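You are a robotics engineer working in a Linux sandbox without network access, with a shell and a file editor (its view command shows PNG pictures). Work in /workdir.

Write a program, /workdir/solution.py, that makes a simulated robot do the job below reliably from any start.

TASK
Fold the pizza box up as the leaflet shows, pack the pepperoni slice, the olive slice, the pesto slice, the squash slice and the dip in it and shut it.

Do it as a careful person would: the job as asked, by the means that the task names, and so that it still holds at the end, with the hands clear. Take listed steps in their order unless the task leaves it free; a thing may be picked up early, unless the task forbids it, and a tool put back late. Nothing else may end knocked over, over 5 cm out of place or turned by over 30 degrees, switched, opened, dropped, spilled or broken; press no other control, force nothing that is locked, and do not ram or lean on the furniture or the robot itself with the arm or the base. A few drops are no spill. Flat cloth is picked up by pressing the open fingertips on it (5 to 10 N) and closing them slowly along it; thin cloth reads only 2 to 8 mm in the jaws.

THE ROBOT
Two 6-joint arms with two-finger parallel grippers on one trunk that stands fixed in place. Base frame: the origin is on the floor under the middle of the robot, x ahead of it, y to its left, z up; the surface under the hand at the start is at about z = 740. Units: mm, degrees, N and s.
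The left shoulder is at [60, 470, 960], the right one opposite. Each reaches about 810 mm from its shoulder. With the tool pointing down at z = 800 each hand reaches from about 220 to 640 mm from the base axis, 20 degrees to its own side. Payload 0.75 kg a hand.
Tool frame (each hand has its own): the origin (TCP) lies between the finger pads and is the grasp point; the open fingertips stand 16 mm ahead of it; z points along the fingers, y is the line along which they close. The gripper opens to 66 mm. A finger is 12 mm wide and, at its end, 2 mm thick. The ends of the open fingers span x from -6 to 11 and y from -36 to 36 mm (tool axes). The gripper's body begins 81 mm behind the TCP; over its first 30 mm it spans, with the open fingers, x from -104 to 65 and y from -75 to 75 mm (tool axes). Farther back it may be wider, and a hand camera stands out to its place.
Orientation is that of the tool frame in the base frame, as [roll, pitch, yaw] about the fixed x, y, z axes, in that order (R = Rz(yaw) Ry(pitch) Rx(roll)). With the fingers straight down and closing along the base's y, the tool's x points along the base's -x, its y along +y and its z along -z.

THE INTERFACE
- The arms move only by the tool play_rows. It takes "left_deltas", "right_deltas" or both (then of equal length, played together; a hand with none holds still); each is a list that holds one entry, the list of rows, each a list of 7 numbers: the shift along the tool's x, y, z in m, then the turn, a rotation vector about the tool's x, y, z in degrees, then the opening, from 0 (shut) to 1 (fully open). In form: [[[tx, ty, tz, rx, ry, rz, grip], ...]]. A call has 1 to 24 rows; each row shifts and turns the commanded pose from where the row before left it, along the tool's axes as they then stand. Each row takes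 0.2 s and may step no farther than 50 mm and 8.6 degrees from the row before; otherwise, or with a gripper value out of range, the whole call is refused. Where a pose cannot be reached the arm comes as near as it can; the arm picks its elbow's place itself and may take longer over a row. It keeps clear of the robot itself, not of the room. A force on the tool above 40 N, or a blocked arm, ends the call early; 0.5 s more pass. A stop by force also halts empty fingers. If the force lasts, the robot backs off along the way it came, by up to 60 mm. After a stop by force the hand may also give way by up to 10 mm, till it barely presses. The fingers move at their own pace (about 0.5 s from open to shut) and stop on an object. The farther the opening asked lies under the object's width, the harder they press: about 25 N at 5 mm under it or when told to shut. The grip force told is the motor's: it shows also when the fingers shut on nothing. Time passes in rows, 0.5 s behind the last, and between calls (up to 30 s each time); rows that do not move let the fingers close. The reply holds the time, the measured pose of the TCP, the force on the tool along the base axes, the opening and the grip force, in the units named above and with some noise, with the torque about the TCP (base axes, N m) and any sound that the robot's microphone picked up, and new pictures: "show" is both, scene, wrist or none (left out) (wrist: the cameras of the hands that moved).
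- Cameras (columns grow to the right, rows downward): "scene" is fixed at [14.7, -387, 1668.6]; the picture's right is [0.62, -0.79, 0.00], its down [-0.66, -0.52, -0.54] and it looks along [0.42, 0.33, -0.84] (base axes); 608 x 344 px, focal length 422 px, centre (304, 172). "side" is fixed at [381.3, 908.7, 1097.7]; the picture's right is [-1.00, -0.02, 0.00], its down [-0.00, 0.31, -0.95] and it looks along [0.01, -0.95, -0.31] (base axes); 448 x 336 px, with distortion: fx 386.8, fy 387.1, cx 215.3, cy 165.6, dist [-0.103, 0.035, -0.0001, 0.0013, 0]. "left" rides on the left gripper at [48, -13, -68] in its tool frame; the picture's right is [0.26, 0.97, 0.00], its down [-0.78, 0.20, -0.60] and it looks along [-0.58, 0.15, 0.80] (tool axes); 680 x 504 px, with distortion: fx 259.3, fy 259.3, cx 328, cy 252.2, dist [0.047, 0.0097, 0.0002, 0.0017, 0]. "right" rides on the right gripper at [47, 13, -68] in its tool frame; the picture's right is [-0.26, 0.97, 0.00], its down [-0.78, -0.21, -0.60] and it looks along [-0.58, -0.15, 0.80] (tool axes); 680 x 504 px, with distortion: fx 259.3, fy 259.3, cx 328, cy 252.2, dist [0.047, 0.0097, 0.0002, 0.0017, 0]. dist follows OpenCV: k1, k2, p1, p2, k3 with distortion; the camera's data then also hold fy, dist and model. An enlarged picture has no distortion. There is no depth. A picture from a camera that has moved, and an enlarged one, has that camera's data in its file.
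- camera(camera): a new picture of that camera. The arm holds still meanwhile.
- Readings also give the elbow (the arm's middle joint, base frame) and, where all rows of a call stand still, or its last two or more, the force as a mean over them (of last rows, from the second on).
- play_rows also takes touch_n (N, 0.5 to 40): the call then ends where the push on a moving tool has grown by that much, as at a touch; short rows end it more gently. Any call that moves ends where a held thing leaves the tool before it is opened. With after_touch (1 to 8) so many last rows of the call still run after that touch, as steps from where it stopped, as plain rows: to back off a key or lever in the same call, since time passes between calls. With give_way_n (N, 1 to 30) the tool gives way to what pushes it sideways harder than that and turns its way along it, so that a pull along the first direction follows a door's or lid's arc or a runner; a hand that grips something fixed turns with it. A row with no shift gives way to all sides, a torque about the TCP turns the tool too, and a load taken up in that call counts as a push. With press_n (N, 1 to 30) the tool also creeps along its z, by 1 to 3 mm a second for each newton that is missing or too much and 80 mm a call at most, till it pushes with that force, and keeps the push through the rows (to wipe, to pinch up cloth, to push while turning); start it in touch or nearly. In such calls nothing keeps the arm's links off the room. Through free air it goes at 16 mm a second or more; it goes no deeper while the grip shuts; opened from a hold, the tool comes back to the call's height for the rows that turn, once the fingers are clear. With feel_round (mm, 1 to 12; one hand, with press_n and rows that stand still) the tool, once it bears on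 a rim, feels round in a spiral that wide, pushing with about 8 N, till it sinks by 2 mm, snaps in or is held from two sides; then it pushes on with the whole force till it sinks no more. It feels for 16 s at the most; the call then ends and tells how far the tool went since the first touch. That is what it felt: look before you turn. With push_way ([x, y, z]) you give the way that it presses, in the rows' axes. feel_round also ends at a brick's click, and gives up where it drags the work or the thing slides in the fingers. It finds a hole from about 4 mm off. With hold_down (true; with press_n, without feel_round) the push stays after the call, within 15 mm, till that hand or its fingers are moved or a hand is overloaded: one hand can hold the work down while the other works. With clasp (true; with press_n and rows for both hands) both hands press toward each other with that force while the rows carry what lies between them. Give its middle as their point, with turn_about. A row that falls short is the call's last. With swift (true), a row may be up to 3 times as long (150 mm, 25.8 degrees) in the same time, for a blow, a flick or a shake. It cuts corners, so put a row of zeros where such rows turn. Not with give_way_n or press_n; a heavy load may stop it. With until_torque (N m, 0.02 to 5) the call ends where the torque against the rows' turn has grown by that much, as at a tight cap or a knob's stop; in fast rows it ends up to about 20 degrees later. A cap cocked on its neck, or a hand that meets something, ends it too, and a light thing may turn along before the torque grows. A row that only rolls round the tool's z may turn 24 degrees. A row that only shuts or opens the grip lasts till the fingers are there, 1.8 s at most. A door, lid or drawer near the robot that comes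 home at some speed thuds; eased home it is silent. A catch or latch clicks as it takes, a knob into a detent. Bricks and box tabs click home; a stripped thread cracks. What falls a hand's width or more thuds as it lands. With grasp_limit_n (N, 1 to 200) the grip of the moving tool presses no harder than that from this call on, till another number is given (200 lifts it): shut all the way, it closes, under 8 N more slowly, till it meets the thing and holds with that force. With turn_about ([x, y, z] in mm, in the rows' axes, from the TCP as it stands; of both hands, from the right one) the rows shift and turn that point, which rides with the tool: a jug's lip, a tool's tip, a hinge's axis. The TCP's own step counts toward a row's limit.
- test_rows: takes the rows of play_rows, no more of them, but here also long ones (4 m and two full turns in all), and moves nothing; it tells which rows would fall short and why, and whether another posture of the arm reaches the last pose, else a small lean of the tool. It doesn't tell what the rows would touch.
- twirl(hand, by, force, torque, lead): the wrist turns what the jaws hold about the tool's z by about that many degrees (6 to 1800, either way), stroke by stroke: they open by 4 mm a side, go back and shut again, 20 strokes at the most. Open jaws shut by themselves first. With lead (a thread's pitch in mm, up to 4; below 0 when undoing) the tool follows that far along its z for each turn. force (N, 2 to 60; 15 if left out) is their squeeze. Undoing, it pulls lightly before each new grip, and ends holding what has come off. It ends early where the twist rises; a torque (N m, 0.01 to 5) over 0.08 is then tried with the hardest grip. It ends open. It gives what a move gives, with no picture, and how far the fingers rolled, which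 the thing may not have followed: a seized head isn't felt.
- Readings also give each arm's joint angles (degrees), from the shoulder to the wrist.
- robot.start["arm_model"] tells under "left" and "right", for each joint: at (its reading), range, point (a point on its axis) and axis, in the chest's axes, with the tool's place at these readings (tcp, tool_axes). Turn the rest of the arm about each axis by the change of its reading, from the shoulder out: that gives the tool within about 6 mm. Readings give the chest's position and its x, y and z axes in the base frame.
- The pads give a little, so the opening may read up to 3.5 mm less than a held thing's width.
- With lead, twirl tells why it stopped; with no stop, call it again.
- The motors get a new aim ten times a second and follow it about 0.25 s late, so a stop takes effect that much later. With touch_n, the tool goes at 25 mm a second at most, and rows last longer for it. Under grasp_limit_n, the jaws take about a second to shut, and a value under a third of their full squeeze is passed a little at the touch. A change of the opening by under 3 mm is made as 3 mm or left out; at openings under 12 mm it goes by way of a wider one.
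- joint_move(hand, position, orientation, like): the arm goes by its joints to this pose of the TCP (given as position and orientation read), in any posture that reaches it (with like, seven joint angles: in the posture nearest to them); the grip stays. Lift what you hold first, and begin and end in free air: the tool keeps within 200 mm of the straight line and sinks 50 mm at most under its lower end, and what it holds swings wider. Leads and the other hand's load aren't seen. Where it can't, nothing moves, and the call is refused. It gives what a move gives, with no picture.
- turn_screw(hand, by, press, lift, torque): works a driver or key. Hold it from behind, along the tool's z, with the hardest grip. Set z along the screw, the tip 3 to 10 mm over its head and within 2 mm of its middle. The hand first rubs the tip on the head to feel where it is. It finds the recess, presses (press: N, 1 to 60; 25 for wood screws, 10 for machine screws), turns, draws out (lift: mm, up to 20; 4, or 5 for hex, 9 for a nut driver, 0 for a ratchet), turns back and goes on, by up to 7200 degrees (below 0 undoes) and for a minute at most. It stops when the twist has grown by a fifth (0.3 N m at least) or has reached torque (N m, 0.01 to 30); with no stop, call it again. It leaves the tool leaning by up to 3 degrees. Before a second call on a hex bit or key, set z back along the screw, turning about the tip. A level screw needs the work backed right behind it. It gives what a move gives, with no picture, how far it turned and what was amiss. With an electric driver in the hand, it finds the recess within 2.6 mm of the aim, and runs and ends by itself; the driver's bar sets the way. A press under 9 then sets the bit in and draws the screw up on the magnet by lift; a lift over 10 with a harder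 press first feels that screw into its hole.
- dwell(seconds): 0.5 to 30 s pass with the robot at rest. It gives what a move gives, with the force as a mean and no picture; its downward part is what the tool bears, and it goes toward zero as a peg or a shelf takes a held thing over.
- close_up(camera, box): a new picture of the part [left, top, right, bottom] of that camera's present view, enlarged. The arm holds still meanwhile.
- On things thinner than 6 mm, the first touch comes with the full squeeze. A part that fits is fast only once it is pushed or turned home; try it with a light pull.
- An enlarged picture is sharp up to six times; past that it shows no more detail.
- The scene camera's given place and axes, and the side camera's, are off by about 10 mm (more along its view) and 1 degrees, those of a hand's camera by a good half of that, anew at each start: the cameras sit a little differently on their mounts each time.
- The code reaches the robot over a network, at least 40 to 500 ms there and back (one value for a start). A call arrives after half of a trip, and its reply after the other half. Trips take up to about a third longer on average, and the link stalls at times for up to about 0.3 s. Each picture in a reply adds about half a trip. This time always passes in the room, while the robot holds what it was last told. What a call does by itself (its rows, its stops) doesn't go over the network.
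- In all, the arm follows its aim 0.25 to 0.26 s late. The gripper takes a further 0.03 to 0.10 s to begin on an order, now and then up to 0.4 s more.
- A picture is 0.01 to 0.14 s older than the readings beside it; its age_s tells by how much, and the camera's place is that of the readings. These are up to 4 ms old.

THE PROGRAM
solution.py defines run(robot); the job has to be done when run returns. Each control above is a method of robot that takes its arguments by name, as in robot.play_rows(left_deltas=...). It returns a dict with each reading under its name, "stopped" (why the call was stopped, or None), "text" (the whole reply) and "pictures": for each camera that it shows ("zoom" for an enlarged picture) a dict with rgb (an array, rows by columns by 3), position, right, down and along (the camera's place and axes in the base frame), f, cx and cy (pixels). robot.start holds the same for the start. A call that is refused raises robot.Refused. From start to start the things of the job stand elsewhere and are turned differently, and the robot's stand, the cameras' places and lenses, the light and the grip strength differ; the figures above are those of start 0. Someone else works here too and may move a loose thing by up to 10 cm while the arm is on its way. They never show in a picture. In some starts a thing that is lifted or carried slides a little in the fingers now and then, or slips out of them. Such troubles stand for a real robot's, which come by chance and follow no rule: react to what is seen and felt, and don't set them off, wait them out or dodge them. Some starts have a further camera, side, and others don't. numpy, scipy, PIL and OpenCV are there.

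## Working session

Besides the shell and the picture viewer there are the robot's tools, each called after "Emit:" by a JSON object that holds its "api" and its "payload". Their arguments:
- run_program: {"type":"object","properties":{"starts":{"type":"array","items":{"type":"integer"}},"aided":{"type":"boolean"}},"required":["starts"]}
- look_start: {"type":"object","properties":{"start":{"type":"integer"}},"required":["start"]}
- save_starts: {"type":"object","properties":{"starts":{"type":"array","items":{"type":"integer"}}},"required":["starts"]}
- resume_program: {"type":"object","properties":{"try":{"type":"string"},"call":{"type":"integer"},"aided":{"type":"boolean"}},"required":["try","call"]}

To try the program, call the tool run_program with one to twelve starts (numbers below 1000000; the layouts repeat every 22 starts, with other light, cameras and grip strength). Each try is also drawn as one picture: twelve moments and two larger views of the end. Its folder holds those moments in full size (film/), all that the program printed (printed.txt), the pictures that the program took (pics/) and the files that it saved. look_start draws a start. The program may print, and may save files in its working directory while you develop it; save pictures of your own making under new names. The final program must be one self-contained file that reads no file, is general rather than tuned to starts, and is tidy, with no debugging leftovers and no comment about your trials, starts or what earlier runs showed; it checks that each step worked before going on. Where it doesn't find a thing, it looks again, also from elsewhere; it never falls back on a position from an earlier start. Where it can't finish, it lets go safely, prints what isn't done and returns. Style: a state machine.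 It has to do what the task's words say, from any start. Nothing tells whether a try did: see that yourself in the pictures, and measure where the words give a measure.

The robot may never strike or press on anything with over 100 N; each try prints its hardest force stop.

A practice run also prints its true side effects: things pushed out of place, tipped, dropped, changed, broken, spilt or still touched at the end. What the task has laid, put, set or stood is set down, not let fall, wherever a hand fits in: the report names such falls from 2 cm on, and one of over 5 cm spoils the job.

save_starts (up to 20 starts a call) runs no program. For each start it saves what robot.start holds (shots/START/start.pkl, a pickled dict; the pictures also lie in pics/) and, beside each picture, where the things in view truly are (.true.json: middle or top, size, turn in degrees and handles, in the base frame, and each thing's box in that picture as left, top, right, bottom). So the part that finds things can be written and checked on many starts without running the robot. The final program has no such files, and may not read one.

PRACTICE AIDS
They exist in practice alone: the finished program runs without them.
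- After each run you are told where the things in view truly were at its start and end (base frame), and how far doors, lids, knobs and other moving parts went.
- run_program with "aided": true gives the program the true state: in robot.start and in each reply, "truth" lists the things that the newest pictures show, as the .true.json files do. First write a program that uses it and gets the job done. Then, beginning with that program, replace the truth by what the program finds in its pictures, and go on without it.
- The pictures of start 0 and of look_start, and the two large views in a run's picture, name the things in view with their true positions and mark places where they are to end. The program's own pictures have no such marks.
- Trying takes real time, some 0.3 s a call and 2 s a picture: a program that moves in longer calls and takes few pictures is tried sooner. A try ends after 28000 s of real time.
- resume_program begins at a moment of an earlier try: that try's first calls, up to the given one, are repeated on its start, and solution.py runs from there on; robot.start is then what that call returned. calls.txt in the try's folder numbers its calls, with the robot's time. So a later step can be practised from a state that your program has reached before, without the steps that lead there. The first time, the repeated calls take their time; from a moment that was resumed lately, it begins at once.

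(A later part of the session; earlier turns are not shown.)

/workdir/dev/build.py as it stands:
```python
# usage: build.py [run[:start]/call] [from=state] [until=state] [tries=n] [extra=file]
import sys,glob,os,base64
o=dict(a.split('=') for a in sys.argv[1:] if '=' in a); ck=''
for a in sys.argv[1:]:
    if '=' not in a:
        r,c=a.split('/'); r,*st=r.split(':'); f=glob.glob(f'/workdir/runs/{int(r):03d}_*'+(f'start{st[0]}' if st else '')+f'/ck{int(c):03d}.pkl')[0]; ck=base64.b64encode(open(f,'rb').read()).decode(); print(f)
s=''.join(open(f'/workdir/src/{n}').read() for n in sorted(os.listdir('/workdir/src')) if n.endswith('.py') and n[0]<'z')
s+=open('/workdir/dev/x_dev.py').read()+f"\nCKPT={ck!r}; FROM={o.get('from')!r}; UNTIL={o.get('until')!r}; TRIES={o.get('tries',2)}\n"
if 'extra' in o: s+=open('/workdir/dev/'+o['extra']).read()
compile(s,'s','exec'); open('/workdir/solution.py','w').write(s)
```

```bash
cd /workdir; cat src/h_job.py
```

```text
# ------------------------------------------------------------------ the job

WALL_STATION = (400, 70)
MIDDLE_V = 3.0
SLOTS = {"pepperoni slice": (-45, 37), "olive slice": (-45, -37), "pesto slice": (35, 37), "squash slice": (35, -37)}
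LOOKOUT = Frame(origin=[-45, -30, CARD / 2])
OVERVIEWS = ((300, 330, 190, 0, 0, 0), (400, 300, 190, 0, 0, 0), (320, 430, 190, 0, 0, 0), (310, 190, 190, 0, 0, 0),
             (300, 70, 190, 0, 0, 0))
OVERLOOKS = ((290, 40, 290, 0, 0, 0), (300, 180, 270, -20, 0, 0))
WALL_CASES = {"front wall": (90, 45, 45, 55), "wall top": (90, 0, 45, 45), "inner wall": (90, 12, 12, 55)}
LID_CASES = {"back wall": (88, 88, 88, 35, 28), "lid": (92, 75, 50, 45, 0)}
DOUBLE_WALL = ("front wall", "wall top", "inner wall")
LATCHED = DOUBLE_WALL + ("far side", "near side", "far front ear", "near front ear")
SQUEEZES = (10, 12, 8, 13, 10, 6)

# A flap's crease and width; the left hand's facing, pitches, roll and viewpoint; where the right hand holds the box;
# the least angle at which the flap may rest, how far to fold it and for how long at each go; the box's station.
Flap = namedtuple("Flap", "point outward width facing pitch roll view hold least depths lingers station")
SIDE_FOLD, WING_FOLD = (79, (141,) * 4, (6, 10, 20, 30)), (86, (176,) * 4, (0, 0, 1, 2))
FLAPS = {
    "far side": Flap((91.3, 60), 0, 50.3, -90, (0, -18), 15, -30, (-12, -55), *SIDE_FOLD, (402, 70)),
    "near side": Flap((-91.3, 68), 180, 50.3, -90, (0, -8), 15, -30, (12, -55), *SIDE_FOLD, (422, 70)),
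    "far wing": Flap((87.3, 285), 0, 43.0, -90, (0, -12), 15, -50, (-15, 168), *WING_FOLD, (398, -65)),
    "near wing": Flap((-87.3, 290), 180, 43.0, -90, (0, -4), 15, -50, (-5, 168), *WING_FOLD, (412, -65)),
    "lid flap": Flap((0, 329.5), 90, 43.0, 0, (0, 0), 25, -30, (0, 168), 66, (137, 145, 153, 161), (0,) * 4, (402, -65)),
}


class Job:
    """The steps of the job, with what is known of the box."""

    def __init__(self, robot):
        self.rig = Rig(robot)
        self.left, self.right = self.rig.left, self.rig.right
        self.place, self.angles, self.latched = None, {}, False
        self.board, self.foods = None, {}
        self.slots = {name: Frame(origin=[u, MIDDLE_V + v, CARD / 2]) for name, (u, v) in SLOTS.items()}
        self.slots["dip"] = Frame(rot_z(-90), [0, MIDDLE_V, CARD / 2])

    # -- seeing

    def without_board(self, picture):
        if self.board:
            picture.block(picture.frame.inverse(self.board(grid(BOARD[0] / 2 + 5, BOARD[1] / 2 + 5, 7.7).reshape(-1, 3) + 5 * UP)))
        return picture

    def see(self, arm, guesses, picture=None, moved=False):
        """Update the box from a picture; `guesses` maps creases to their angles in each case that may hold.

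        Returns the box's frame as this hand has to take it.
        """
        picture = picture or self.without_board(self.rig.look(arm))
        places = [self.place]
        if moved:
            places.append(search(picture, box_faces(self.angles), self.place, (130, 130), range(-40, 41, 4))[1])
        loose = [name for name, panel in PANELS.items() if panel.parent in guesses]
        hinges = {**{name: 1.5 for name in self.angles if not (self.latched and name in LATCHED)},
                  **{name: 5.0 for name in loose}, **{name: 12.0 for name in guesses}}
        cases = zip(*np.broadcast_arrays(*map(np.atleast_1d, guesses.values()))) if guesses else [()]
        options = [{**self.angles, **dict(zip(guesses, angles))} for angles in cases]
        fit = best_fit(fit_box(picture, place, angles, (0.3, 1.5), (3, 8), hinges, (24, 14, 8, 4, 3, 3))
                       for angles in options for place in places)
        SEEN(self, arm, picture, fit)
        if not fit or len(fit.agree) < max(20, 0.3 * len(fit.expected)):
            raise Trouble("the box is not where it was")
        self.place, self.angles = fit.place, fit.angles
        return fit.seen

    def locate(self, guesses):
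        """Look for the box all round its last place, from one view after another."""
        for arm, view in product((self.left, self.right), OVERLOOKS):
            self.rig.travel({arm: station(arm, *view)}, view[2])
            picture = self.without_board(self.rig.look(arm))
            self.rig.travel({arm: station(arm, *PARKED)}, view[2])
            with suppress(Trouble):
                return self.see(arm, guesses, picture, moved=True)
        raise Trouble("the box is nowhere to be seen")

    def find_board(self):
        self.park(self.left)
        for view in OVERVIEWS:
            self.rig.travel({self.right: station(self.right, *view)})
            picture = self.rig.look(self.right)
            for face in box_faces(self.angles):
                picture.block(picture.frame.inverse(self.place(face)))
            score, board = search_board(picture)
            LOG("board", score, board.origin, board.yaw)
            if score > 0.5:
                self.board = board
                return True
        return False

    def standing(self, place):
        """The place, put at the height of what is under it: the box's floor, the board or the table."""
        in_box = np.abs(self.place.inverse(place.origin)[:2]).max() < 90
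        on_board = np.all(np.abs(self.board.inverse(place.origin)[:2]) < np.array(BOARD[:2]) / 2)
        return Frame(place.axes, [*place.origin[:2], TABLE_Z + (CARD if in_box else BOARD[2] * on_board)])

    def spot(self, name, picture, near, span):
        """Look for a food in a picture; returns whether it is there."""
        misfit, place = find_food(picture, FOODS[name], near, span)
        if self.standing(place).origin[2] != near.origin[2]:
            misfit, place = find_food(picture, FOODS[name], self.standing(place), 20)
        FOUND(name, misfit, place, picture)
        if misfit < MISFIT:
            self.foods[name] = place
        return misfit < MISFIT

    def hover_over(self, name):
        """Bring the right hand over a food, wherever it now is."""
        rig, arm = self.rig, self.right
        for view in (None,) + OVERVIEWS:
            if view:
                rig.travel({arm: station(arm, *view)})
                if not self.spot(name, rig.look(arm), Frame(origin=[420, -220, TABLE_Z + BOARD[2]]), 320):
                    continue
            for _ in range(3):
                if name not in self.foods:
                    break
                last = self.foods.pop(name)
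                rig.travel({arm: at_food(last, 85)}, 90)
                if self.spot(name, rig.look(arm), last, 130) and norm(self.foods[name].origin - last.origin) < 20:
                    return
        raise Trouble(f"the {name} is nowhere to be seen")

    # -- holding and moving the box

    def press_pose(self, arm, box, spot, height=0.0, load=(0, 0, 0)):
        facing, tilt = away(arm), 20.0 if arm is self.left else 30.0 if box([*spot, 0])[1] > -60 else 15.0
        return way(box([*spot, CARD / 2 + 5 * sin(tilt) + height]), box.axes @ hand_axes(facing, -facing, tilt), load=load)

    def hold(self, arm, spot, force=HOLD_N):
        """Press the box onto the table, unless this hand does so already."""
        if not arm.goal.load.any():
            self.rig.travel({arm: self.press_pose(arm, self.place, spot, 60)})
            self.rig.move({arm: [self.press_pose(arm, self.place, spot, 6), self.press_pose(arm, self.place, spot),
                                 self.press_pose(arm, self.place, spot, load=-force * UP)]}, step=15)

    def let_go(self, arm):
        self.rig.move({arm: [raised(arm.goal, 0), raised(arm.goal, TABLE_Z + 70)]})

    def back_off(self, arm):
        self.let_go(arm)
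        self.rig.move({arm: [way(arm.goal.tip + [0, -90 * arm.side, 30], arm.goal.axes)]}, step=40)

    def park(self, *arms):
        self.rig.travel({arm: station(arm, *PARKED) for arm in arms})

    def bring_to(self, point, slack=1.0):
        """Slide the box to where the hands can work on it, and square to the robot."""
        goal = Frame(origin=[*point, FLOOR_Z])

        def there(slack):
            return norm((goal.origin - self.place.origin) / [7, 15, 99]) < slack and abs(self.place.yaw) < 3.5 * slack

        for slides in range(5 * (not there(slack))):
            if slides:
                front = -170 if self.angles.get("inner wall", 0) < 3 else -45
                self.place = slide(self.rig, self.place, goal, front)
            self.rig.travel({self.left: self.press_pose(self.left, self.place, (0, 60), 110),
                             self.right: station(self.right, *PARKED)})
            self.see(self.left, {}, moved=True)
            if there(max(slack, 0.5 * slides)):
                break
        if not there(max(slack, 2)):
            raise Trouble("the box does not slide to its place")

    def recover(self, creases):
        """Clear both hands away and, once the box is known, find it and these creases of it again."""
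        self.rig.withdraw()
        self.park(self.left, self.right)
        if self.board:
            self.locate(creases)

    # -- steps

    def survey(self):
        rig = self.rig
        survey = Survey([self.left, self.right], search_blank(Picture(rig.robot.camera(camera="scene")["pictures"]["scene"])))
        rig.jump(self.right, station(self.right, *PARKED))
        rig.jump(self.left, station(self.left, *SURVEY[0]))
        for arm in (self.left, self.right):
            for view in SURVEY:
                rig.travel({arm: station(arm, *view)})
                survey.add(arm, arm.joints, rig.look(arm))
            self.park(arm)
        good = survey.finish()
        self.place = survey.place
        LOG(list(good.values()), self.left.offsets, self.right.offsets)
        rig.travel({self.left: station(self.left, *SURVEY[0])})
        self.see(self.left, {})
        return min(good.values()) >= 4 and norm(self.place.origin - survey.place.origin) < 8

    def fold_flap(self, name):
        rig, arm, flap = self.rig, self.left, FLAPS[name]

        def stance(box, pitch):
            return Stance(box, flap.point, flap.outward, flap.facing, pitch)

        def hover(pitch):
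            rig.travel({arm: stance(self.place, pitch).at(0, flap.view, 85)}, 85)

        def look(pitch, *angles):
            hover(pitch)
            return stance(self.see(arm, {name: angles}), pitch)

        self.bring_to(flap.station)
        for squeeze in SQUEEZES + (None,):
            self.bring_to(flap.station, 2)
            near = look(flap.pitch[0], self.angles.get(name, 0) + 3)
            if self.angles[name] > 7:
                break
            if squeeze is None:
                return False
            pinch_up(rig, arm, near, flap.width, 36, squeeze)
        hover(flap.pitch[1])
        self.hold(self.right, flap.hold)
        near = look(flap.pitch[1], self.angles[name])
        for depth, linger in zip(flap.depths, flap.lingers):
            if self.angles[name] < flap.least:
                reached = push_over(rig, arm, near, flap.width, flap.roll, self.angles[name], depth, linger)
                near = look(flap.pitch[1], KEPT_SHARE * (reached - SPRING), self.angles[name])
        self.back_off(self.right)
        return self.angles[name] > flap.least - 2

    def fold_ear(self, name):
        rig, side, end = self.rig, 1 if "far" in name else -1, 1 if "back" in name else -1
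        arm, other = (self.left, self.right) if end > 0 else (self.right, self.left)

        def stance(box, height):
            u = 91.3 + height * cos(self.angles[PANELS[name].parent])
            return Stance(box, (side * u, end * 92.8), 90 - 90 * side, away(arm), 15 + 10 * (side > 0))

        def look(*angles):
            rig.travel({arm: stance(self.place, 0).at(0, -25, 95)}, 80)
            self.hold(other, (0, -end * 45))
            return self.see(arm, {name: angles, PANELS[name].parent: self.angles[PANELS[name].parent]})

        self.bring_to(WALL_STATION, 2)
        if arm.goal.load.any():
            self.back_off(arm)
        seen = look(self.angles.get(name, 0))
        if self.angles[name] < 35:
            start_ear(rig, arm, stance(seen, 8), end * side, self.angles[name])
            seen = look(55, self.angles[name])
        for linger in (1, 4):
            if 35 <= self.angles[name] < 78:
                wrap_ear(rig, arm, stance(seen, 22), end * side, self.angles[name], linger)
                seen = look(85, self.angles[name])
        return self.angles[name] >= 78

    def front_stance(self, guesses):
        arm = self.right
        self.rig.travel({arm: Stance(self.place, (0, -95.7), -90, 0).at(0, 70, 125)}, 80)
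        return Stance(self.see(arm, guesses), (0, -95.7), -90, 0)

    def raise_front_wall(self):
        rig, arm = self.rig, self.right
        self.bring_to(WALL_STATION, 2)
        self.hold(self.left, (0, 45))
        near = self.front_stance({})
        if self.angles.get("front wall", 0) > 30:
            return True
        for squeeze in SQUEEZES + (None,):
            if panel_frames(self.angles)["inner wall"]([0, -201, 0])[2] > 7:
                break
            if squeeze is None:
                return False
            pinch_up(rig, arm, Stance(near.frame, (53.4, 0), 0, 90, -18), 51.9, 40, squeeze)
            near = self.front_stance({"inner wall": 7, "wall top": 2})
        raise_front(rig, arm, near)
        self.front_stance({"front wall": (45, 0), "inner wall": 8, "wall top": 3})
        return self.angles["front wall"] > 30

    def tuck_inner_wall(self):
        if self.angles["front wall"] < 80:
            self.bring_to(WALL_STATION, 2.5)
            self.double_front_wall()
        if self.angles["front wall"] < 80:
            return False
        self.angles.update(dict.fromkeys(LATCHED, 90))
        self.latched = True
        return True

    def double_front_wall(self):
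        rig, left, right = self.rig, self.left, self.right
        self.hold(left, (0, 45))
        square_wall(rig, right, Stance(self.place, (91.3, -50), 0, -90, 25))
        rig.travel({right: Stance(self.place, (0, -95.7), -90, 0).at(0, 70, 125)}, 80)
        self.let_go(left)
        rig.travel({left: Stance(self.place, (-91.3, 40), 180, 90, 15).at(0, -25, 95)}, 80)
        side = Stance(self.see(left, {}), (-91.3, 40), 180, 90, 15)
        brace_wall(rig, left, side, 22)
        front = Stance(self.front_stance({"near side": 91}).frame, (0, 12), 0, 90)
        roll_inner_wall(rig, right, front, [self.angles[name] for name in DOUBLE_WALL])
        unbrace_wall(rig, left, side)
        self.angles.update({"front wall": 90, "wall top": 72, "inner wall": 108, "far side": 89, "near side": 91})
        self.press_tabs_home(front)
        rig.move({right: [double_wall(front, 30), raised(double_wall(front, 30), TABLE_Z + 80)]})
        self.park(right)
        self.locate(WALL_CASES)

    def press_tabs_home(self, front):
        """Press on the squeezed wall's top and ease the squeeze, till the tabs click into their slots."""
        rig, left, right = self.rig, self.left, self.right

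        def top(box, v, z, force=0.0):
            return way(box([-68, v, z]), box.axes @ hand_axes(-90, -5, 30), 4, load=-force * UP, jaw=3)

        clear = self.place([-40, 90, 100])
        rig.move({left: [way(clear, left.goal.axes), way(clear, top(self.place, 0, 0).axes)]}, swing=8, by_joints=True)
        rig.move({left: [top(self.place, -10, 100)]}, rest=1)
        rig.check(left)
        box = self.see(left, {})
        for v in (-91, -93, -88):
            rig.move({left: [top(box, v, 85), top(box, v, 63)]}, rest=1)
            rig.settle(left)
            heard = rig.move({left: [top(box, v, 54.5), top(box, v, 54.5, 27)]}, step=4, rest=2)["text"]
            NOTE("press", left)
            for jaw, roll in ((0, -7), (10, -7), (10, 0)):
                heard += rig.move({right: [double_wall(front, jaw, roll)]}, swing=3, rest=3)["text"]
                NOTE("eased", right, front)
            rig.move({left: [top(box, v, 54.5), top(box, v, 70)]}, step=10)
            if "click" in heard:
                break
            rig.move({right: [double_wall(front, 0)]}, rest=6, grasp_limit_n=25)
        rig.move({left: [top(box, -10, 100)]})

    def lid_view(self, guesses):
        self.rig.travel({self.left: way(self.place([-90, 250, 230]), self.place.axes @ hand_axes(0, -90, 15), 3)}, 0)
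        return Stance(self.see(self.left, guesses), (0, 95.7), 90, 0)

    def lid_height(self):
        return panel_frames(self.angles)["lid"]([0, 329.5, 0])[2]

    def raise_back_wall(self):
        rig, left = self.rig, self.left
        if self.lid_height() > 75:
            return True
        if self.lid_height() < 8:
            self.bring_to(FLAPS["lid flap"].station, 2)
        rig.travel({left: Stance(self.place, (0, 95.7), 90, 0).at(0, 200, 95 + self.lid_height())}, 85)
        self.hold(self.right, (0, -30), 12)
        stance = Stance(self.see(left, {"lid flap": self.angles["lid flap"]}), (0, 95.7), 90, 0)
        if self.lid_height() < 8:
            lift_lid(rig, left, stance, self.angles["lid flap"])
            self.lid_view({"back wall": (12, 0)})
        if self.lid_height() >= 8:
            stand_lid_up(rig, left, stance, self.angles["back wall"])
            let_lid_down(rig, left, stance)
            self.lid_view({"back wall": (28, 38, self.angles["back wall"])})
        self.let_go(self.right)
        return self.lid_height() > 75

    def pack(self, name):
        rig, arm, size = self.rig, self.right, FOODS[name].size
        slot = self.slots[name]

        def in_slot():
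            off = (self.place @ slot).inverse @ self.foods[name]
            return norm(off.origin[:2]) < 9 and (size == TUB or abs(wrap(off.yaw, 180)) < 12)

        self.park(self.left)
        self.hover_over(name)
        if in_slot():
            return True
        start = self.foods[name]
        rig.move({arm: [at_food(start, 30)]}, rest=1)
        rig.settle(arm)
        rig.move({arm: [at_food(start, 6)]}, step=12, rest=1)
        rig.move({arm: [at_food(start, 6, 0)]}, rest=9, grasp_limit_n=3)
        NOTE("gripped", arm)
        if not holds_food(arm):
            let_food_go(rig, arm, start)
            return False
        try:
            set_food_down(rig, arm, self.carry(name, start))
        except Trouble:
            rig.wait(2)
            if holds_food(arm):
                rig.move({arm: [raised(way(arm.tip(), arm.goal.axes, 0), TABLE_Z + 76)]})
                set_food_down(rig, arm, start)
            raise
        self.foods[name] = self.place @ slot
        self.hover_over(name)
        return in_slot()

    def carry(self, name, start):
        """Lift a held food over the box and look at both; returns where to set it down."""
        rig, arm, food = self.rig, self.right, FOODS[name]
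        path = [at_food(start, 20, 0), at_food(start, TABLE_Z + 76 - start.origin[2], 0), at_food(self.place @ LOOKOUT, 74, 0)]
        rig.move({arm: path}, step=20, rest=1)
        NOTE("carried", arm)
        if not holds_food(arm):
            raise Trouble(f"the {name} slipped out")
        picture, held = rig.look(arm), arm.tcp @ tcp_of(at_food(Frame(), 6)).inverse
        misfit, found = find_food(picture, food, held, 14)
        slid = held.inverse(found.origin)[0] * (misfit < 0.8)
        FOUND(name, misfit, held.inverse @ found, picture)
        picture.block(picture.frame.inverse(held(block_corners(food.size) * 1.15 + [slid, 0, 0])))
        return self.see(arm, {}, self.without_board(picture)) @ self.slots[name] @ Frame(origin=[-slid, 0, 0])

    def make_room(self):
        """Open the shut fingers between each pair of slices, which parts them and leaves room for the dip."""
        rig, arm = self.rig, self.right
        rig.travel({arm: at_food(self.place @ LOOKOUT, 100)}, 90)
        box = self.see(arm, {}) @ Frame(origin=[0, MIDDLE_V, CARD / 2])

        def inner_edge(name):
            """The v of a slice's corner next to the dip."""
            return (box.inverse @ self.foods[name])(-np.sign([*SLOTS[name], 0]) * SLICE / 2)[1]

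        for side in (-1, 1):
            pair = [name for name, (u, _) in SLOTS.items() if u * side > 0]
            for attempt in range(4):
                rig.move({arm: [at_food(box @ Frame(origin=[42 * side - 5, 0, 0]), 120, 0)]}, rest=8, grasp_limit_n=4)
                picture = rig.look(arm)
                if not all(self.spot(name, picture, self.foods[name], 45) for name in pair):
                    return False
                LOG("edges", [inner_edge(name) for name in pair])
                if inner_edge(pair[0]) - inner_edge(pair[1]) > 57:
                    break
                if attempt == 3:
                    return False
                u, v, _ = np.mean([box.inverse(self.foods[name].origin) for name in pair], 0)
                gap, goal = (box @ Frame(origin=[u + 5 - side * (3 + 4 * attempt), across, 0]) for across in (v, 0))
                rig.move({arm: [at_food(gap, 90, 0), at_food(gap, 28, 0)]}, rest=1)
                rig.settle(arm)
                jaws = [12, 20, 28, 36] + [44 + 2 * attempt] * 3
                rig.move({arm: [at_food(gap, 3.5, 0)] + [at_food(goal, 3.5, jaw) for jaw in jaws]}, step=6)
                NOTE("parted", arm)
                rig.move({arm: [at_food(goal, height, 30) for height in (3.5, 3.5, 60)]})
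        edges = np.array([inner_edge(name) for name in SLOTS])
        self.slots["dip"].origin[1] = MIDDLE_V + (edges[edges > 0].min() + edges[edges < 0].max()) / 2
        return True

    def shut_lid(self):
        rig, left = self.rig, self.left
        self.park(self.right)
        stance = self.lid_view({"back wall": self.angles["back wall"]})
        if self.lid_height() > 70:
            self.swing_lid_in(stance)
        else:
            rig.travel({left: on_lid(stance, 75, 0)}, 130)
        rig.move({left: [on_lid(stance, 87, 1.5)]}, step=6, rest=2)
        NOTE("low", left, stance)
        home = left.tip()[2] - left.goal.tip[2] < 11
        if home:
            rig.move({left: [on_lid(stance, 91, 1.5), on_lid(stance, 91, 8)]}, step=6, rest=15)
            NOTE("home", left, stance); LOG(tbox())
            home = left.tip()[2] - left.goal.tip[2] < 4
        rig.move({left: [raised(left.goal, 0), on_lid(stance, 84, 0), raised(on_lid(stance, 84, 0), TABLE_Z + 180)]}, step=12)
        rig.wait(5)
        self.park(self.right)
        self.locate(LID_CASES)
        LOG("lid height", self.lid_height())
        return home and self.lid_height() < 66

    def swing_lid_in(self, stance):
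        """Push the lid over from behind, while the right hand pins the box by its front wall and guides the flap in."""
        rig, left, right = self.rig, self.left, self.right
        rig.travel({right: on_front_wall(self.place, 38, 50)})
        box = self.see(right, {})
        rig.move({right: [on_front_wall(box, 38, 8)]}, rest=1)
        rig.settle(right)
        rig.move({right: [on_front_wall(box, 38), on_front_wall(box, 38, force=12)]}, step=4)
        NOTE("anchor", right); LOG(tbox())
        stand_lid_up(rig, left, stance, min(self.angles["back wall"], 30))
        rig.move({left: [on_lid(stance, lid) for lid in (14, 21, 28, 35, 42, 49, 56, 62, 66)]})
        NOTE("lid", left, stance); LOG(tbox())
        v = -89.0
        for lid, lean in ((66, 30), (66, 22), (67, 13), (71, 13), (75, 13), (79, 13), (83, 13)):
            rig.move({left: [on_lid(stance, lid, 1.5)], right: [on_front_wall(box, lean, force=12, v=v)]}, step=6, swing=4)
            behind = box.inverse(right.tcp([-2.5, 0, 16]))[1]
            v = np.clip(v - 91 - behind, -91, -82)
            NOTE("tuck l %.1f %.1f" % (behind, v), left, stance)
        rig.move({right: [on_front_wall(box, 18), on_front_wall(box, 25, 12), on_front_wall(box, 38, 25, v=-110),
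                          on_front_wall(box, 38, 60, v=-130)]})


# -------------------------------------------------------- the state machine

State = namedtuple("State", "step arguments creases")
ATTEMPTS = 5


def folding(step, *names):
    return {f"fold the {name}": State(step, (name,), {name: (0, 15, 45, 85)}) for name in names}


def packing(*names):
    return {f"pack the {name}": State(Job.pack, (name,), {}) for name in names}


# In their order.  `creases` are those that a state may leave at any of several angles if it is cut short.
STATES = {
    "survey the blank": State(Job.survey, (), {}),
    "find the board": State(Job.find_board, (), {}),
    **folding(Job.fold_flap, "near side", "far side"),
    **folding(Job.fold_ear, "far back ear", "near back ear", "far front ear", "near front ear"),
    "raise the front wall": State(Job.raise_front_wall, (), {"front wall": (0, 0, 20, 45), "inner wall": (0, 12, 12, 12)}),
    "tuck the inner wall in": State(Job.tuck_inner_wall, (), WALL_CASES),
    **folding(Job.fold_flap, "near wing", "far wing", "lid flap"),
    "raise the back wall": State(Job.raise_back_wall, (), {"back wall": (0, 15, 30)}),
    "find the board again": State(Job.find_board, (), {}),
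    **packing(*SLOTS),
    "make room for the dip": State(Job.make_room, (), {}),
    **packing("dip"),
    "shut the lid": State(Job.shut_lid, (), LID_CASES),
}


def attempt(job, name, again):
    """Run one state, after a recovery if it has failed before; returns whether its check was passed."""
    state = STATES[name]
    try:
        if again:
            job.recover(state.creases)
        return state.step(job, *state.arguments)
    except (Trouble, job.rig.robot.Refused, np.linalg.LinAlgError) as trouble:
        print(f"{name}: {str(trouble)[:80]}")
        TRACE(trouble)
        return False


def run(robot):
    job, to_do, failures = Job(robot), list(STATES), 0
    while to_do and failures < ATTEMPTS:
        if attempt(job, to_do[0], failures > 0):
            to_do, failures = to_do[1:], 0
        else:
            failures += 1
    if to_do:
        with suppress(Trouble, robot.Refused):
            job.rig.withdraw()
            job.park(job.left, job.right)
        print("Not done:", "; ".join(to_do))
    else:
        print("The box is folded, packed and shut.")
```

```bash
cd /workdir/dev && python3 build.py tries=4 && cd .. && cat src/d_arms.py src/f_fold.py
```

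```text
# ---------------------------------------------------------------- the arms

STIFFNESS = np.radians([43.0, 265.0, 227.0, 78.0, 37.0, 10.4])  # N m per degree
SAG = np.array([0.0, -0.92, -0.57, 0.0, 0.05, 0.0])  # degrees to aim past a joint's goal for its load
FRICTION = np.array([0.06, 0.7, 0.44, 0.2, 0.25, 0.3])  # degrees by which a moving joint trails
MOVING_JOINTS = [0, 1, 3, 4, 5, 6]
Way = namedtuple("Way", "tip axes jaw load contact")


def way(point, axes, gap=OPEN, finger=0, load=(0, 0, 0), jaw=None):
    """A waypoint: one fingertip (+1, -1; 0 is their middle) is at `point` and pushes with `load`."""
    point = np.array(point, float)
    return Way(point - finger * gap / 2 * axes[:, 1], axes, gap if jaw is None else jaw, np.array(load, float), point)


def between(a, b, share):
    mixed = [x + (y - x) * share for x, y in zip(a, b)]
    mixed[1] = a.axes @ turn(turn_of(a.axes.T @ b.axes) * share)
    return Way(*mixed)


def raised(target, height):
    """The waypoint without load, at this height or its own if that is greater."""
    return way([*target.tip[:2], max(target.tip[2], height)], target.axes, target.jaw)


def tcp_of(target):
    return Frame(target.axes, target.tip - target.axes @ TCP_TO_TIP)


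def read_frame(reply, hand):
    axes = Rotation.from_euler("xyz", reply[hand + "_orientation"], degrees=True).as_matrix()
    return Frame(axes, reply[hand + "_position"])


class Arm:
    """One arm, with the offsets of its joints, and aims that allow for their friction and give."""

    def __init__(self, name, start):
        self.name, self.side = name, -1.0 if name == "left" else 1.0
        model = start["arm_model"][name]
        self.shoulder = np.array(start["chest position"]) + model["point"][1]
        self.limits = np.array(model["range"])[MOVING_JOINTS].T + [[1], [-1]]
        self.offsets, self.sense, self.lever = np.zeros(6), np.zeros(6), np.ones(6)
        self.lag = np.stack([SAG, FRICTION], 1)
        self.doubt = [np.diag([0.2**2, (0.4 * friction)**2]) for friction in FRICTION]
        self.mount = self.given_mount = read_frame(start, name).inverse @ Picture(start["pictures"][name]).frame
        self.command = read_frame(start, name)
        self.read(start)
        self.stay()

    def stay(self):
        """Plan on from where the hand now is."""
        self.wanted, self.goal = self.joints, way(self.tip(), self.tcp.axes, self.gap)

    def read(self, reply):
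        told = np.array(reply[self.name + "_joint angles"])[MOVING_JOINTS]
        self.joints = joints_for(self.shoulder, self.side, read_frame(reply, self.name), told)
        self.gap, self.squeeze = reply[self.name + "_gripper_width"], reply[self.name + "_grip_force"]

    def chain(self, joints):
        return chain(self.shoulder, self.side, joints)

    @property
    def tcp(self):
        return self.chain(self.joints + self.offsets)[0]

    def tip(self, finger=0):
        return self.tcp(TCP_TO_TIP + [0, finger * self.gap / 2, 0])

    def solve(self, target):
        joints = joints_for(self.shoulder, self.side, tcp_of(target), self.wanted + self.offsets)
        return np.clip(joints - self.offsets, *self.limits)

    def way_at(self, joints, jaw):
        tcp = self.chain(joints + self.offsets)[0]
        return way(tcp(TCP_TO_TIP), tcp.axes, jaw)

    def aim(self, target):
        """The pose to command so that the hand gets to this waypoint."""
        joints = self.solve(target)
        _, points, ways = self.chain(joints + self.offsets)
        torque, before = ((np.cross(w.contact - points, w.load) * ways).sum(1) / 1000 for w in (target, self.goal))
        moving = np.abs(joints - self.wanted).max() > 0.02
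        self.sense = np.clip(self.sense + (joints - self.wanted if moving else (torque - before) / STIFFNESS) / 0.25, -1, 1)
        self.wanted, self.goal = joints, target
        self.lever[1] = norm((points[3] - self.shoulder)[:2]) / 400
        lag = self.lever * (self.lag[:, 0] + self.lag[:, 1] * self.sense)
        return self.chain(np.clip(joints + lag + torque / STIFFNESS, *self.limits))[0]

    def learn(self):
        """Refine each joint's sag and friction from where the arm came to rest in free air."""
        error = self.wanted - self.joints
        for k in np.flatnonzero(np.abs(self.sense) == 1):
            effect, doubt = self.lever[k] * np.array([1, self.sense[k]]), self.doubt[k] + np.diag([0.1**2, 0])
            gain = doubt @ effect / (effect @ doubt @ effect + 0.1**2)
            self.lag[k] += gain * np.clip(error[k], -1, 1)
            self.doubt[k] = doubt - np.outer(gain, effect @ doubt)
        self.sense = np.where(np.abs(error) > 0.06, np.sign(error), self.sense)

    @property
    def miss(self):
        return norm(self.tip() - self.goal.tip)

    def row(self, pose, jaw):
        step = self.command.inverse @ pose
        self.command = pose
        return [round(float(x), 9) for x in (*step.origin / 1000, *turn_of(step.axes), np.clip(jaw / OPEN, 0, 1))]


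class Rig:
    """Both arms and the cameras."""

    def __init__(self, robot):
        self.robot = robot
        self.left, self.right = Arm("left", robot.start), Arm("right", robot.start)
        self.arms = {"left": self.left, "right": self.right}

    def take(self, reply):
        for arm in self.arms.values():
            arm.read(reply)
        return reply

    def move(self, paths, step=25.0, swing=6.0, rest=0, by_joints=False, **options):
        """Move arms through lists of waypoints (`paths` maps arm to list), the lists in step with each other."""
        poses = {arm: [(arm.command, arm.goal.jaw)] for arm in paths}
        for k in range(max(map(len, paths.values()))):
            legs = {arm: (arm.goal, path[min(k, len(path) - 1)], arm.wanted) for arm, path in paths.items()}
            count = max(max(norm(b.tip - a.tip) / step, norm(turn_of(a.axes.T @ b.axes)) / swing, norm(b.load - a.load) / 5,
                            np.abs(arm.solve(b) - joints).max() / 8 * by_joints, 1) for arm, (a, b, joints) in legs.items())
            count = int(np.ceil(count - 1e-6))
            for arm, (a, b, joints) in legs.items():
                end = arm.solve(b)
                for share in np.arange(1, count + 1) / count:
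                    target = between(a, b, share)
                    if by_joints and share < 1:
                        target = arm.way_at(joints + (end - joints) * share, target.jaw)
                    poses[arm].append((arm.aim(target), target.jaw))
        return self.play(poses, rest, options)

    def play(self, poses, rest, options):
        """Send each arm's list of (pose, jaw) as rows of a permitted size."""
        rows = {arm: [] for arm in poses}
        for k in range(1, len(next(iter(poses.values())))):
            steps = {arm: path[k - 1][0].inverse @ path[k][0] for arm, path in poses.items()}
            count = int(max(max(norm(s.origin) / 48, norm(turn_of(s.axes)) / 8.4) for s in steps.values())) + 1
            for arm, s in steps.items():
                rows[arm] += [(poses[arm][k - 1][0] @ Frame(turn(turn_of(s.axes) * share), s.origin * share), poses[arm][k][1])
                              for share in np.arange(1, count + 1) / count]
        rows = {arm: path + path[-1:] * rest for arm, path in rows.items()}
        for k in range(0, len(next(iter(rows.values()))), 24):
            deltas = {arm.name + "_deltas": [[arm.row(*row) for row in path[k:k + 24]]] for arm, path in rows.items()}
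            reply = self.take(self.robot.play_rows(**deltas, **options))
            if reply["stopped"] or "out of reach" in reply["text"]:
                for arm in rows:
                    arm.command = read_frame(reply, arm.name) if reply["stopped"] else arm.command
                    arm.stay()
                raise Trouble(f"a move was cut short: {reply['stopped'] or 'out of reach'}")
        return reply

    def wait(self, seconds):
        self.take(self.robot.dwell(seconds=seconds))

    def jump(self, arm, target):
        """Go to a waypoint in free air by a move that also sets the commanded pose anew."""
        arm.wanted, arm.sense = arm.solve(target), np.zeros(6)
        arm.command = arm.aim(target)
        angles = Rotation.from_matrix(arm.command.axes).as_euler("xyz", degrees=True)
        self.take(self.robot.joint_move(hand=arm.name, position=arm.command.origin.tolist(), orientation=angles.tolist(),
                                        like=np.insert(arm.wanted, 2, 0).tolist()))

    def withdraw(self):
        """Let go with both hands, draw them back along their fingers and lift them."""
        for _ in range(3):
            paths = {}
            for arm in self.arms.values():
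                arm.stay()
                axes, jaw = arm.goal.axes, min(OPEN, arm.gap + 20 * (arm.squeeze > 2))
                back = way(arm.tip() - 50 * axes[:, 2] * (arm.tip()[2] < TABLE_Z + 180), axes, jaw)
                paths[arm] = [arm.goal] + [way(arm.tip(), axes, jaw)] * 3 + [back, raised(back, TABLE_Z + 150)]
            with suppress(Trouble):
                self.move(paths, step=15, rest=1)
                break
        for arm in self.arms.values():
            self.jump(arm, arm.goal)

    def travel(self, targets, height=100.0):
        """Take hands (`targets` maps arm to waypoint) up to a clear height, across and down."""
        top = TABLE_Z + height
        paths = {arm: [raised(arm.goal, top), raised(target, top), target] for arm, target in targets.items()
                 if not all(map(np.allclose, target, arm.goal))}
        if paths:
            self.move(paths, step=40, swing=8, rest=1, by_joints=True)
            self.check(*paths)

    def check(self, *arms):
        for arm in arms:
            if arm.miss > 25:
                raise Trouble(f"the {arm.name} hand did not get to its place")
            arm.learn()

    def settle(self, arm, within=1.0):
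        for _ in range(3):
            if arm.miss > within:
                self.move({arm: [arm.goal]}, rest=1)
                self.check(arm)

    def look(self, arm):
        picture = Picture(self.robot.camera(camera=arm.name)["pictures"][arm.name], arm.tcp @ arm.mount)
        picture.block_fingers(arm.mount, arm.gap)
        return picture


# ----------------------------------------------------------------- folding

OUTER, INNER_FINGER = 1, -1
HOLD_N, PINCH_N, SLIDE_N = 18.0, 16.0, 10.0
TABLE_FRICTION = 0.42
KEPT_SHARE, SPRING = 0.6, 14.0  # a crease keeps this share of its fold beyond so many degrees
CREASE_STIFFNESS = 2.0  # N mm per degree, of a crease as long as the box


class Stance:
    """How a hand stands to a crease: x points out along the flat flap, y along the crease, z up."""

    def __init__(self, box, point, outward, facing, pitch=0.0):
        self.frame = box @ Frame(rot_z(outward), [*point, 0])
        facing = wrap(facing - outward)
        self.axes, self.outer = hand_axes(facing, facing + 180, pitch), -np.sign(facing)
        self.corner = 5 * abs(sin(pitch))

    def at(self, finger, x, z, roll=0.0, gap=OPEN, load=(0, 0, 0), y=0.0, jaw=None):
        """A waypoint for the outer or inner fingertip; a positive roll leans the hand outward."""
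        return way(self.frame([x, y, z + self.corner]), self.frame.axes @ rot_y(roll) @ self.axes, gap,
                   finger * self.outer, self.frame.axes @ load, jaw)

    def tip(self, arm, finger):
        return self.frame.inverse(arm.tip(finger * self.outer)) - [0, 0, self.corner]


def away(arm):
    """The facing that turns a hand's bulky side away from the other hand."""
    return -90.0 * arm.side


def slide(rig, start, end, front):
    """Move the box between two places, the left fingertips pressed on its lid and the right ones at v = `front`."""
    spots = {rig.left: np.array([0, 255.0, 0]), rig.right: np.array([0, front, 0.0])}
    feet = np.vstack([spot + block_corners((180, 140, 0))[::2] for spot in spots.values()])
    middle = feet.mean(0)

    def at(arm, box, height=0.0, load=(0, 0, 0)):
        return way(box(spots[arm] + UP * (CARD / 2 + 2 + height)), hand_axes(away(arm), 70 * arm.side, 25), 3, load=load)

    def pulls(a, b):
        """Each hand's share of the table's friction on the way from one place to the next."""
        ways = b(feet) - a(feet)
        friction = TABLE_FRICTION * SLIDE_N / 4 * ways / (np.linalg.norm(ways, axis=1)[:, None] + 0.05)
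        torque = np.cross(a(feet) - a(middle), friction).sum(0)
        levers = {arm: a(spot) - a(middle) for arm, spot in spots.items()}
        return {arm: (friction.sum(0) + np.cross(torque, lever) / (lever @ lever)) / 2 for arm, lever in levers.items()}

    rig.travel({arm: at(arm, start, 60) for arm in spots})
    rig.move({arm: [at(arm, start, 6), at(arm, start), at(arm, start, load=-SLIDE_N * UP)] for arm in spots}, step=15)
    places = [corrected(start, [0, 0, share * wrap(end.yaw - start.yaw), *share * (end.origin - start.origin)])
              for share in np.linspace(0, 1, 6)]
    loads = [pulls(a, b) for a, b in zip(places, places[1:])]
    rig.move({arm: [at(arm, place, load=load[arm] - SLIDE_N * UP) for place, load in zip(places, loads[:1] + loads)]
              for arm in spots}, step=10, rest=2)
    NOTE("slid", rig.left); NOTE("slid", rig.right)
    left, right = (arm.tip() for arm in spots)
    axes = rot_z(np.degrees(np.arctan2(right[0] - left[0], left[1] - right[1])))
    rig.move({arm: [way(arm.tip() + UP * height, arm.goal.axes, 3) for height in (0, 30)] for arm in spots})
    return Frame(axes, [*((left + right) / 2 - axes @ middle)[:2], FLOOR_Z])


def pinch_up(rig, arm, stance, width, angle, squeeze):
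    """Lift a flat flap by its edge, against the other fingertip pressed down behind the crease.

    The outer fingertip starts on the table; the hand rolls its weight onto the inner one while it closes.
    An edge that lies on the table slips early, so it is first lifted a little and eased down again:
    it then hovers, and the second pinch gets under it.
    """
    table, down, span = -CARD / 2, np.array([0, 0, -1.0]), min(OPEN, width + 16)
    rig.travel({arm: stance.at(OUTER, width + 5, 15, 4, span)}, 0)
    rig.settle(arm)
    for folds in ((3, 6, 8, 6, 3, 1, 0, -1), range(4, angle + 1, 4)):
        path = [stance.at(OUTER, width + out, table, 3.5, span, force * down)
                for out, force in ((3.5, 0), (3.5, 4), (-1, 4), (-1, PINCH_N))]
        for k in range(1, 8):
            roll, jaw = 3.5 - 0.55 * k, span - 2.4 * k
            gap = max(jaw, span - 8)
            path.append(stance.at(OUTER, width - 2, max(table, CARD / 2 - gap * sin(roll)), roll, gap, PINCH_N * down, jaw=jaw))
        rig.move({arm: path}, step=6, rest=1, grasp_limit_n=10)
        NOTE("scan", arm, stance)
        pivot, gap = stance.tip(arm, INNER_FINGER)[0], arm.gap
        if arm.squeeze > 3:
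            path = []
            for fold in folds:
                x, z = gap - width + width * cos(fold), width * sin(fold)
                roll = -np.degrees(np.arctan2(z, x))
                path.append(stance.at(INNER_FINGER, pivot, CARD / 2, roll, np.hypot(x, z), PINCH_N * down, jaw=gap - 12))
            rig.move({arm: path}, grasp_limit_n=squeeze)
            NOTE("pinch%d" % squeeze, arm, stance)
        rig.move({arm: [stance.at(INNER_FINGER, pivot, CARD / 2, roll, gap, jaw=arm.goal.jaw),
                        stance.at(INNER_FINGER, pivot, 4, roll, span), stance.at(INNER_FINGER, pivot, 5, roll, span)]})
    rig.move({arm: [stance.at(INNER_FINGER, pivot, 35, roll / 2)]}, step=15, swing=8)


def push_arc(stance, width, roll, fold, loaded=True):
    """The waypoint at which the outer finger holds a flap at this angle."""
    face, radius = 82.0 - roll, width - 16
    along, normal = np.array([cos(fold), 0, sin(fold)]), np.array([-sin(fold), 0, cos(fold)])
    if fold < face:
        under = min((width * sin(fold) + CARD / 2) / sin(face), 4 + 12 * fold / face)
        tip, radius = width * along - under * np.array([cos(face), 0, sin(face)]), width
    else:
        tip = radius * along - CARD / 2 * normal
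    load = CREASE_STIFFNESS * (0.4 * fold + 8) / radius * normal - 3 * max(0, 1 - fold / face) * along
    return stance.at(OUTER, tip[0], tip[2], roll, load=load * loaded)


def push_over(rig, arm, stance, width, roll, start, deepest, linger=0):
    """Get a fingertip under a raised flap and fold it over; returns how far it went."""
    first = push_arc(stance, width, roll, start, loaded=False)
    x, _, z = stance.frame.inverse(first.contact) - [0, 0, stance.corner]
    on_table = np.array([0, 0, -3.0 * (z < 1)])
    outside = max(x, width * cos(start) - (width * sin(start) - z) * sin(roll)) + 10
    rig.move({arm: [stance.at(OUTER, outside, z + 30, roll)]}, step=30, swing=8)
    path = [stance.at(OUTER, outside, z, roll, load=on_table), stance.at(OUTER, x + 2, z, roll, load=on_table)]
    path += [push_arc(stance, width, roll, fold) for fold in np.linspace(start, deepest, int((deepest - start) / 8) + 2)]
    rig.move({arm: path}, step=8, rest=1)
    if linger:
        rig.wait(linger)
    x, _, z = stance.tip(arm, OUTER)
    reached = np.degrees(np.arctan2(z, x)) + np.degrees(CARD / 2 / np.hypot(x, z))
    NOTE("over %.0f" % reached, arm, stance)
    path = [push_arc(stance, width, roll, fold, fold > 100) for fold in np.linspace(deepest, 80, 5)[1:]]
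    rig.move({arm: path + [stance.at(OUTER, 20, width, roll), stance.at(OUTER, 25, width + 20, roll)]})
    return reached


def ear_point(end, fold, radius, off):
    """A point beside an ear, and the ear's outer normal; `end` is the sign of y toward which it sticks out."""
    along, normal = np.array([-sin(fold), end * cos(fold), 0]), np.array([cos(fold), end * sin(fold), 0])
    return radius * along + off * normal, normal


def start_ear(rig, arm, stance, end, start):
    """Push an ear round with the outer fingertip, low down so that its wall stays upright."""
    def at(fold, clear=0.0, z=8.0):
        (x, y, _), normal = ear_point(end, fold, 42, clear + 1 + 5 * sin(fold))
        return stance.at(OUTER, x, z, 12, load=-normal * (clear == 0) * (0.4 * fold + 8) / 42, y=y)

    path = [at(start, 10, 65), at(start, 10)] + [at(fold) for fold in np.linspace(start, 115, 9)[1:]]
    rig.move({arm: path}, step=12)
    NOTE("ear1", arm, stance)
    rig.move({arm: [at(80, 1), at(50, 8), at(45, 8, 65)]}, step=20)


def wrap_ear(rig, arm, stance, end, start, linger):
    """Sweep the inner finger round a half-folded ear, then squeeze the ear against its wall."""
    radius, height = 38.0, 22.0

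    def at(fold, clear=0.0, z=height):
        (x, y, _), normal = ear_point(end, fold, radius, clear + np.interp(fold, [100, 165], [11, 1]))
        gap = np.clip(8 - x, 30 if fold < 100 else 16, OPEN)
        return stance.at(INNER_FINGER, x, z, 0, gap, -normal * (clear == 0) * (0.4 * fold + 8) / radius, y)

    path = [at(start, 10, 70), at(start, 10)] + [at(fold) for fold in np.linspace(start, 150, 7)[1:]]
    rig.move({arm: path[:4]}, step=12)
    rig.move({arm: path[4:]}, step=8)
    NOTE("ear2", arm, stance)
    rig.move({arm: [stance.at(OUTER, CARD / 2, height, 0, 15, y=-end * radius)]}, step=12, rest=5 * linger, grasp_limit_n=12)
    NOTE("ear", arm, stance)
    rig.move({arm: [at(135), at(110, 0.1), at(85, 2), at(75, 4), at(75, 4, 70)]}, step=15)


def raise_front(rig, arm, stance):
    """Wedge the outer finger under the inner wall's raised edge and stand the front wall up."""
    roll = 35
    rig.move({arm: [stance.at(OUTER, 116, 25, roll), stance.at(OUTER, 116, 8, roll)]}, step=30, swing=8, rest=1)
    rig.settle(arm)
    rig.move({arm: [stance.at(OUTER, 114, 1.5, roll), stance.at(OUTER, 98, 1.5, roll)]}, step=6)
    NOTE("wedge", arm, stance)
    path = [stance.at(OUTER, 85, 4, roll, load=(-1, 0, 0)), stance.at(OUTER, 50, 7, roll, load=(-1, 0, 1))]
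    for fold in np.arange(20, 93, 12):
        normal = np.array([-sin(fold), 0, cos(fold)])
        path.append(stance.at(OUTER, 38 * cos(fold) + 1, 38 * sin(fold), np.interp(fold, [20, 92], [roll, 15]),
                              load=CREASE_STIFFNESS * (0.4 * fold + 8) / 38 * normal))
    rig.move({arm: path}, step=8, rest=2)
    NOTE("front", arm, stance)
    rig.move({arm: [stance.at(OUTER, 25, 30, 25), stance.at(OUTER, 50, 30, 30), stance.at(OUTER, 85, 70, 20),
                    stance.at(OUTER, 90, 115, 20)]})


def brace_wall(rig, arm, stance, force):
    """Press one fingertip on the floor and draw a side wall upright with the other."""
    roll, load = -6.5, (0, 0, -force)
    rig.travel({arm: stance.at(INNER_FINGER, -47, 62, roll)}, 85)
    rig.move({arm: [stance.at(INNER_FINGER, -49, 25, roll), stance.at(INNER_FINGER, -54, 5, roll),
                    stance.at(INNER_FINGER, -54, CARD / 2, roll), stance.at(INNER_FINGER, -54, CARD / 2, roll, load=load)]}, step=15)
    rig.move({arm: [stance.at(INNER_FINGER, -54, CARD / 2, roll, 55, load, jaw=46)]}, rest=4, grasp_limit_n=5)
    NOTE("brace", arm, stance)


def unbrace_wall(rig, arm, stance):
    rig.move({arm: [stance.at(INNER_FINGER, -54, CARD / 2, -6.5, 55), stance.at(INNER_FINGER, -54, 4, -6.5),
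                    stance.at(INNER_FINGER, -49, 20, -3), stance.at(INNER_FINGER, -47, 70, 0)]})


def crease_moment(fold):
    """What a crease as long as the box takes at this angle when it is first folded, in N mm."""
    return np.interp(fold, [0, 15, 40, 90], [0, 150, 150, 90])


def roll_inner_wall(rig, arm, stance, start):
    """Push the inner wall over the top and down with the inner finger, and squeeze it against the front wall."""
    def at(front, top, inner, radius, roll):
        angles = np.cumsum([front, top, inner])
        normal = np.array([-sin(angles[2]), 0, cos(angles[2])])
        x, _, z = [50.5, 5.8, radius] @ np.stack([cos(angles), 0 * angles, sin(angles)], 1) - normal
        x += 2 * np.clip((200 - angles[2]) / 40, 0, 1)
        gap = np.clip((8 - x) / cos(roll), 14, OPEN) if inner > 25 else OPEN
        moment = crease_moment(inner) if inner > 25 else 20 if top < 10 else crease_moment(top) * radius / (radius + 5)
        return stance.at(INNER_FINGER, x, z, roll, gap, normal * moment / radius)

    stages = ((90, 8, 10, 16, 20), (92, 20, 18, 16, 20), (92, 40, 20, 16, 20), (92, 60, 20, 17, 20),
              (92, 80, 22, 18, 20), (91, 98, 24, 19, 18),
              (90, 98, 35, 20, 15), (90, 98, 48, 21, 12), (90, 95, 60, 22, 8), (90, 92, 75, 23, 4))
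    outside = 50.5 * cos(start[0]) + 57 * cos(sum(start)) + 16
    path = [stance.at(INNER_FINGER, outside, z, 20) for z in (110, 66)] + [at(*stage) for stage in stages]
    for target in path:
        rig.move({arm: [target]}, step=10)
    NOTE("wrap", arm, stance)
    rig.move({arm: [double_wall(stance, 0)]}, rest=8, grasp_limit_n=20)
    NOTE("home", arm, stance)


def double_wall(stance, jaw, roll=0.0):
    """The waypoint at which the fingers lie either side of the doubled front wall."""
    return stance.at(0, -2.9, 26, roll, max(jaw, 7), jaw=jaw)


def square_wall(rig, arm, stance):
    """Push a side wall upright, so that it settles as steeply as its crease allows."""
    rig.travel({arm: stance.at(OUTER, 24, 62, 0, 60)}, 80)
    rig.move({arm: [stance.at(OUTER, 22, 30, 0, 60), stance.at(OUTER, -1.5, 30, 0, 60, (-1.5, 0, 0))]}, step=15)
    NOTE("square", arm, stance)
    rig.move({arm: [stance.at(OUTER, 18, 30, 0, 60), stance.at(OUTER, 18, 70, 0, 60)]}, step=10)


WALL_HEIGHT, LID_LENGTH = 50.8, 183.0


def lift_lid(rig, arm, stance, flap):
    """Take the lid by its flap and lift it so far that the back crease keeps it off the table."""
    def at(lift, jaw, radius=22.0):
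        lean, reach = min(lift + flap, 120), WALL_HEIGHT + LID_LENGTH
        return stance.at(0, reach * cos(lift) + radius * cos(lean), reach * sin(lift) + radius * sin(lean), 90 - lean, jaw)

    rig.travel({arm: at(0, 36, 70)}, 85)
    rig.move({arm: [at(0, 36)]}, step=15)
    rig.move({arm: [at(0, 0)]}, rest=5, grasp_limit_n=12)
    NOTE("gripped", arm, stance)
    rig.move({arm: [at(lift, 0) for lift in range(5, 56, 5)]})
    rig.wait(8)
    NOTE("lifted", arm, stance)
    rig.move({arm: [at(lift, 0) for lift in (48, 40, 32, 24, 18)] + [at(18, 36)] * 3 + [at(18, 36, 70)]})


def behind_lid(stance, wall, lid, radius, off=0.0, force=0.0):
    """The waypoint at which the shut fingertips bear on the lid's outer face, `radius` from the lid's crease."""
    along, normal = np.array([cos(wall + lid), 0, sin(wall + lid)]), np.array([-sin(wall + lid), 0, cos(wall + lid)])
    x, _, z = WALL_HEIGHT * np.array([cos(wall), 0, sin(wall)]) + radius * along - (CARD / 2 + 2 + off) * normal
    return stance.at(0, x, z, 45, 3, force * normal)


def stand_lid_up(rig, arm, stance, wall):
    """Get the shut fingertips under the lid's far end, and push it up till the back wall stands against the ears."""
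    outside, under = behind_lid(stance, wall, 0, 225, 12), behind_lid(stance, wall, 0, 158, 22)
    rig.travel({arm: raised(outside, TABLE_Z + 15)}, 135)
    rig.move({arm: [raised(target, TABLE_Z + 8) for target in (outside, under)]}, step=15)
    NOTE("under", arm, stance)
    rig.move({arm: [behind_lid(stance, angle, 0, 158, force=0.8) for angle in np.linspace(wall, 90, 13)]
              + [behind_lid(stance, 90, 7, 155, force=0.8)]}, rest=5)
    NOTE("upright", arm, stance)


def let_lid_down(rig, arm, stance):
    rig.move({arm: [behind_lid(stance, wall, 0, 158) for wall in range(84, 19, -8)] + [behind_lid(stance, 20, 0, 230, 10)]})


def on_lid(stance, lid, force=1.0):
    """The waypoint at which the shut fingertips hold the lid at this angle to the upright back wall."""
    return behind_lid(stance, 90, lid, np.interp(lid, [7, 65], [155, 130]), force=force)


def on_front_wall(box, lean, height=0.0, force=0.0, v=-91.0):
    """The waypoint at which the open fingertips stand on the front wall, the hand leaning to the front."""
    axes = box.axes @ hand_axes(-90, 90, lean)
    return way(box([0, v, WALL_HEIGHT + CARD / 2 + height]) + 5 * axes[:, 0], axes, load=-force * UP)
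```

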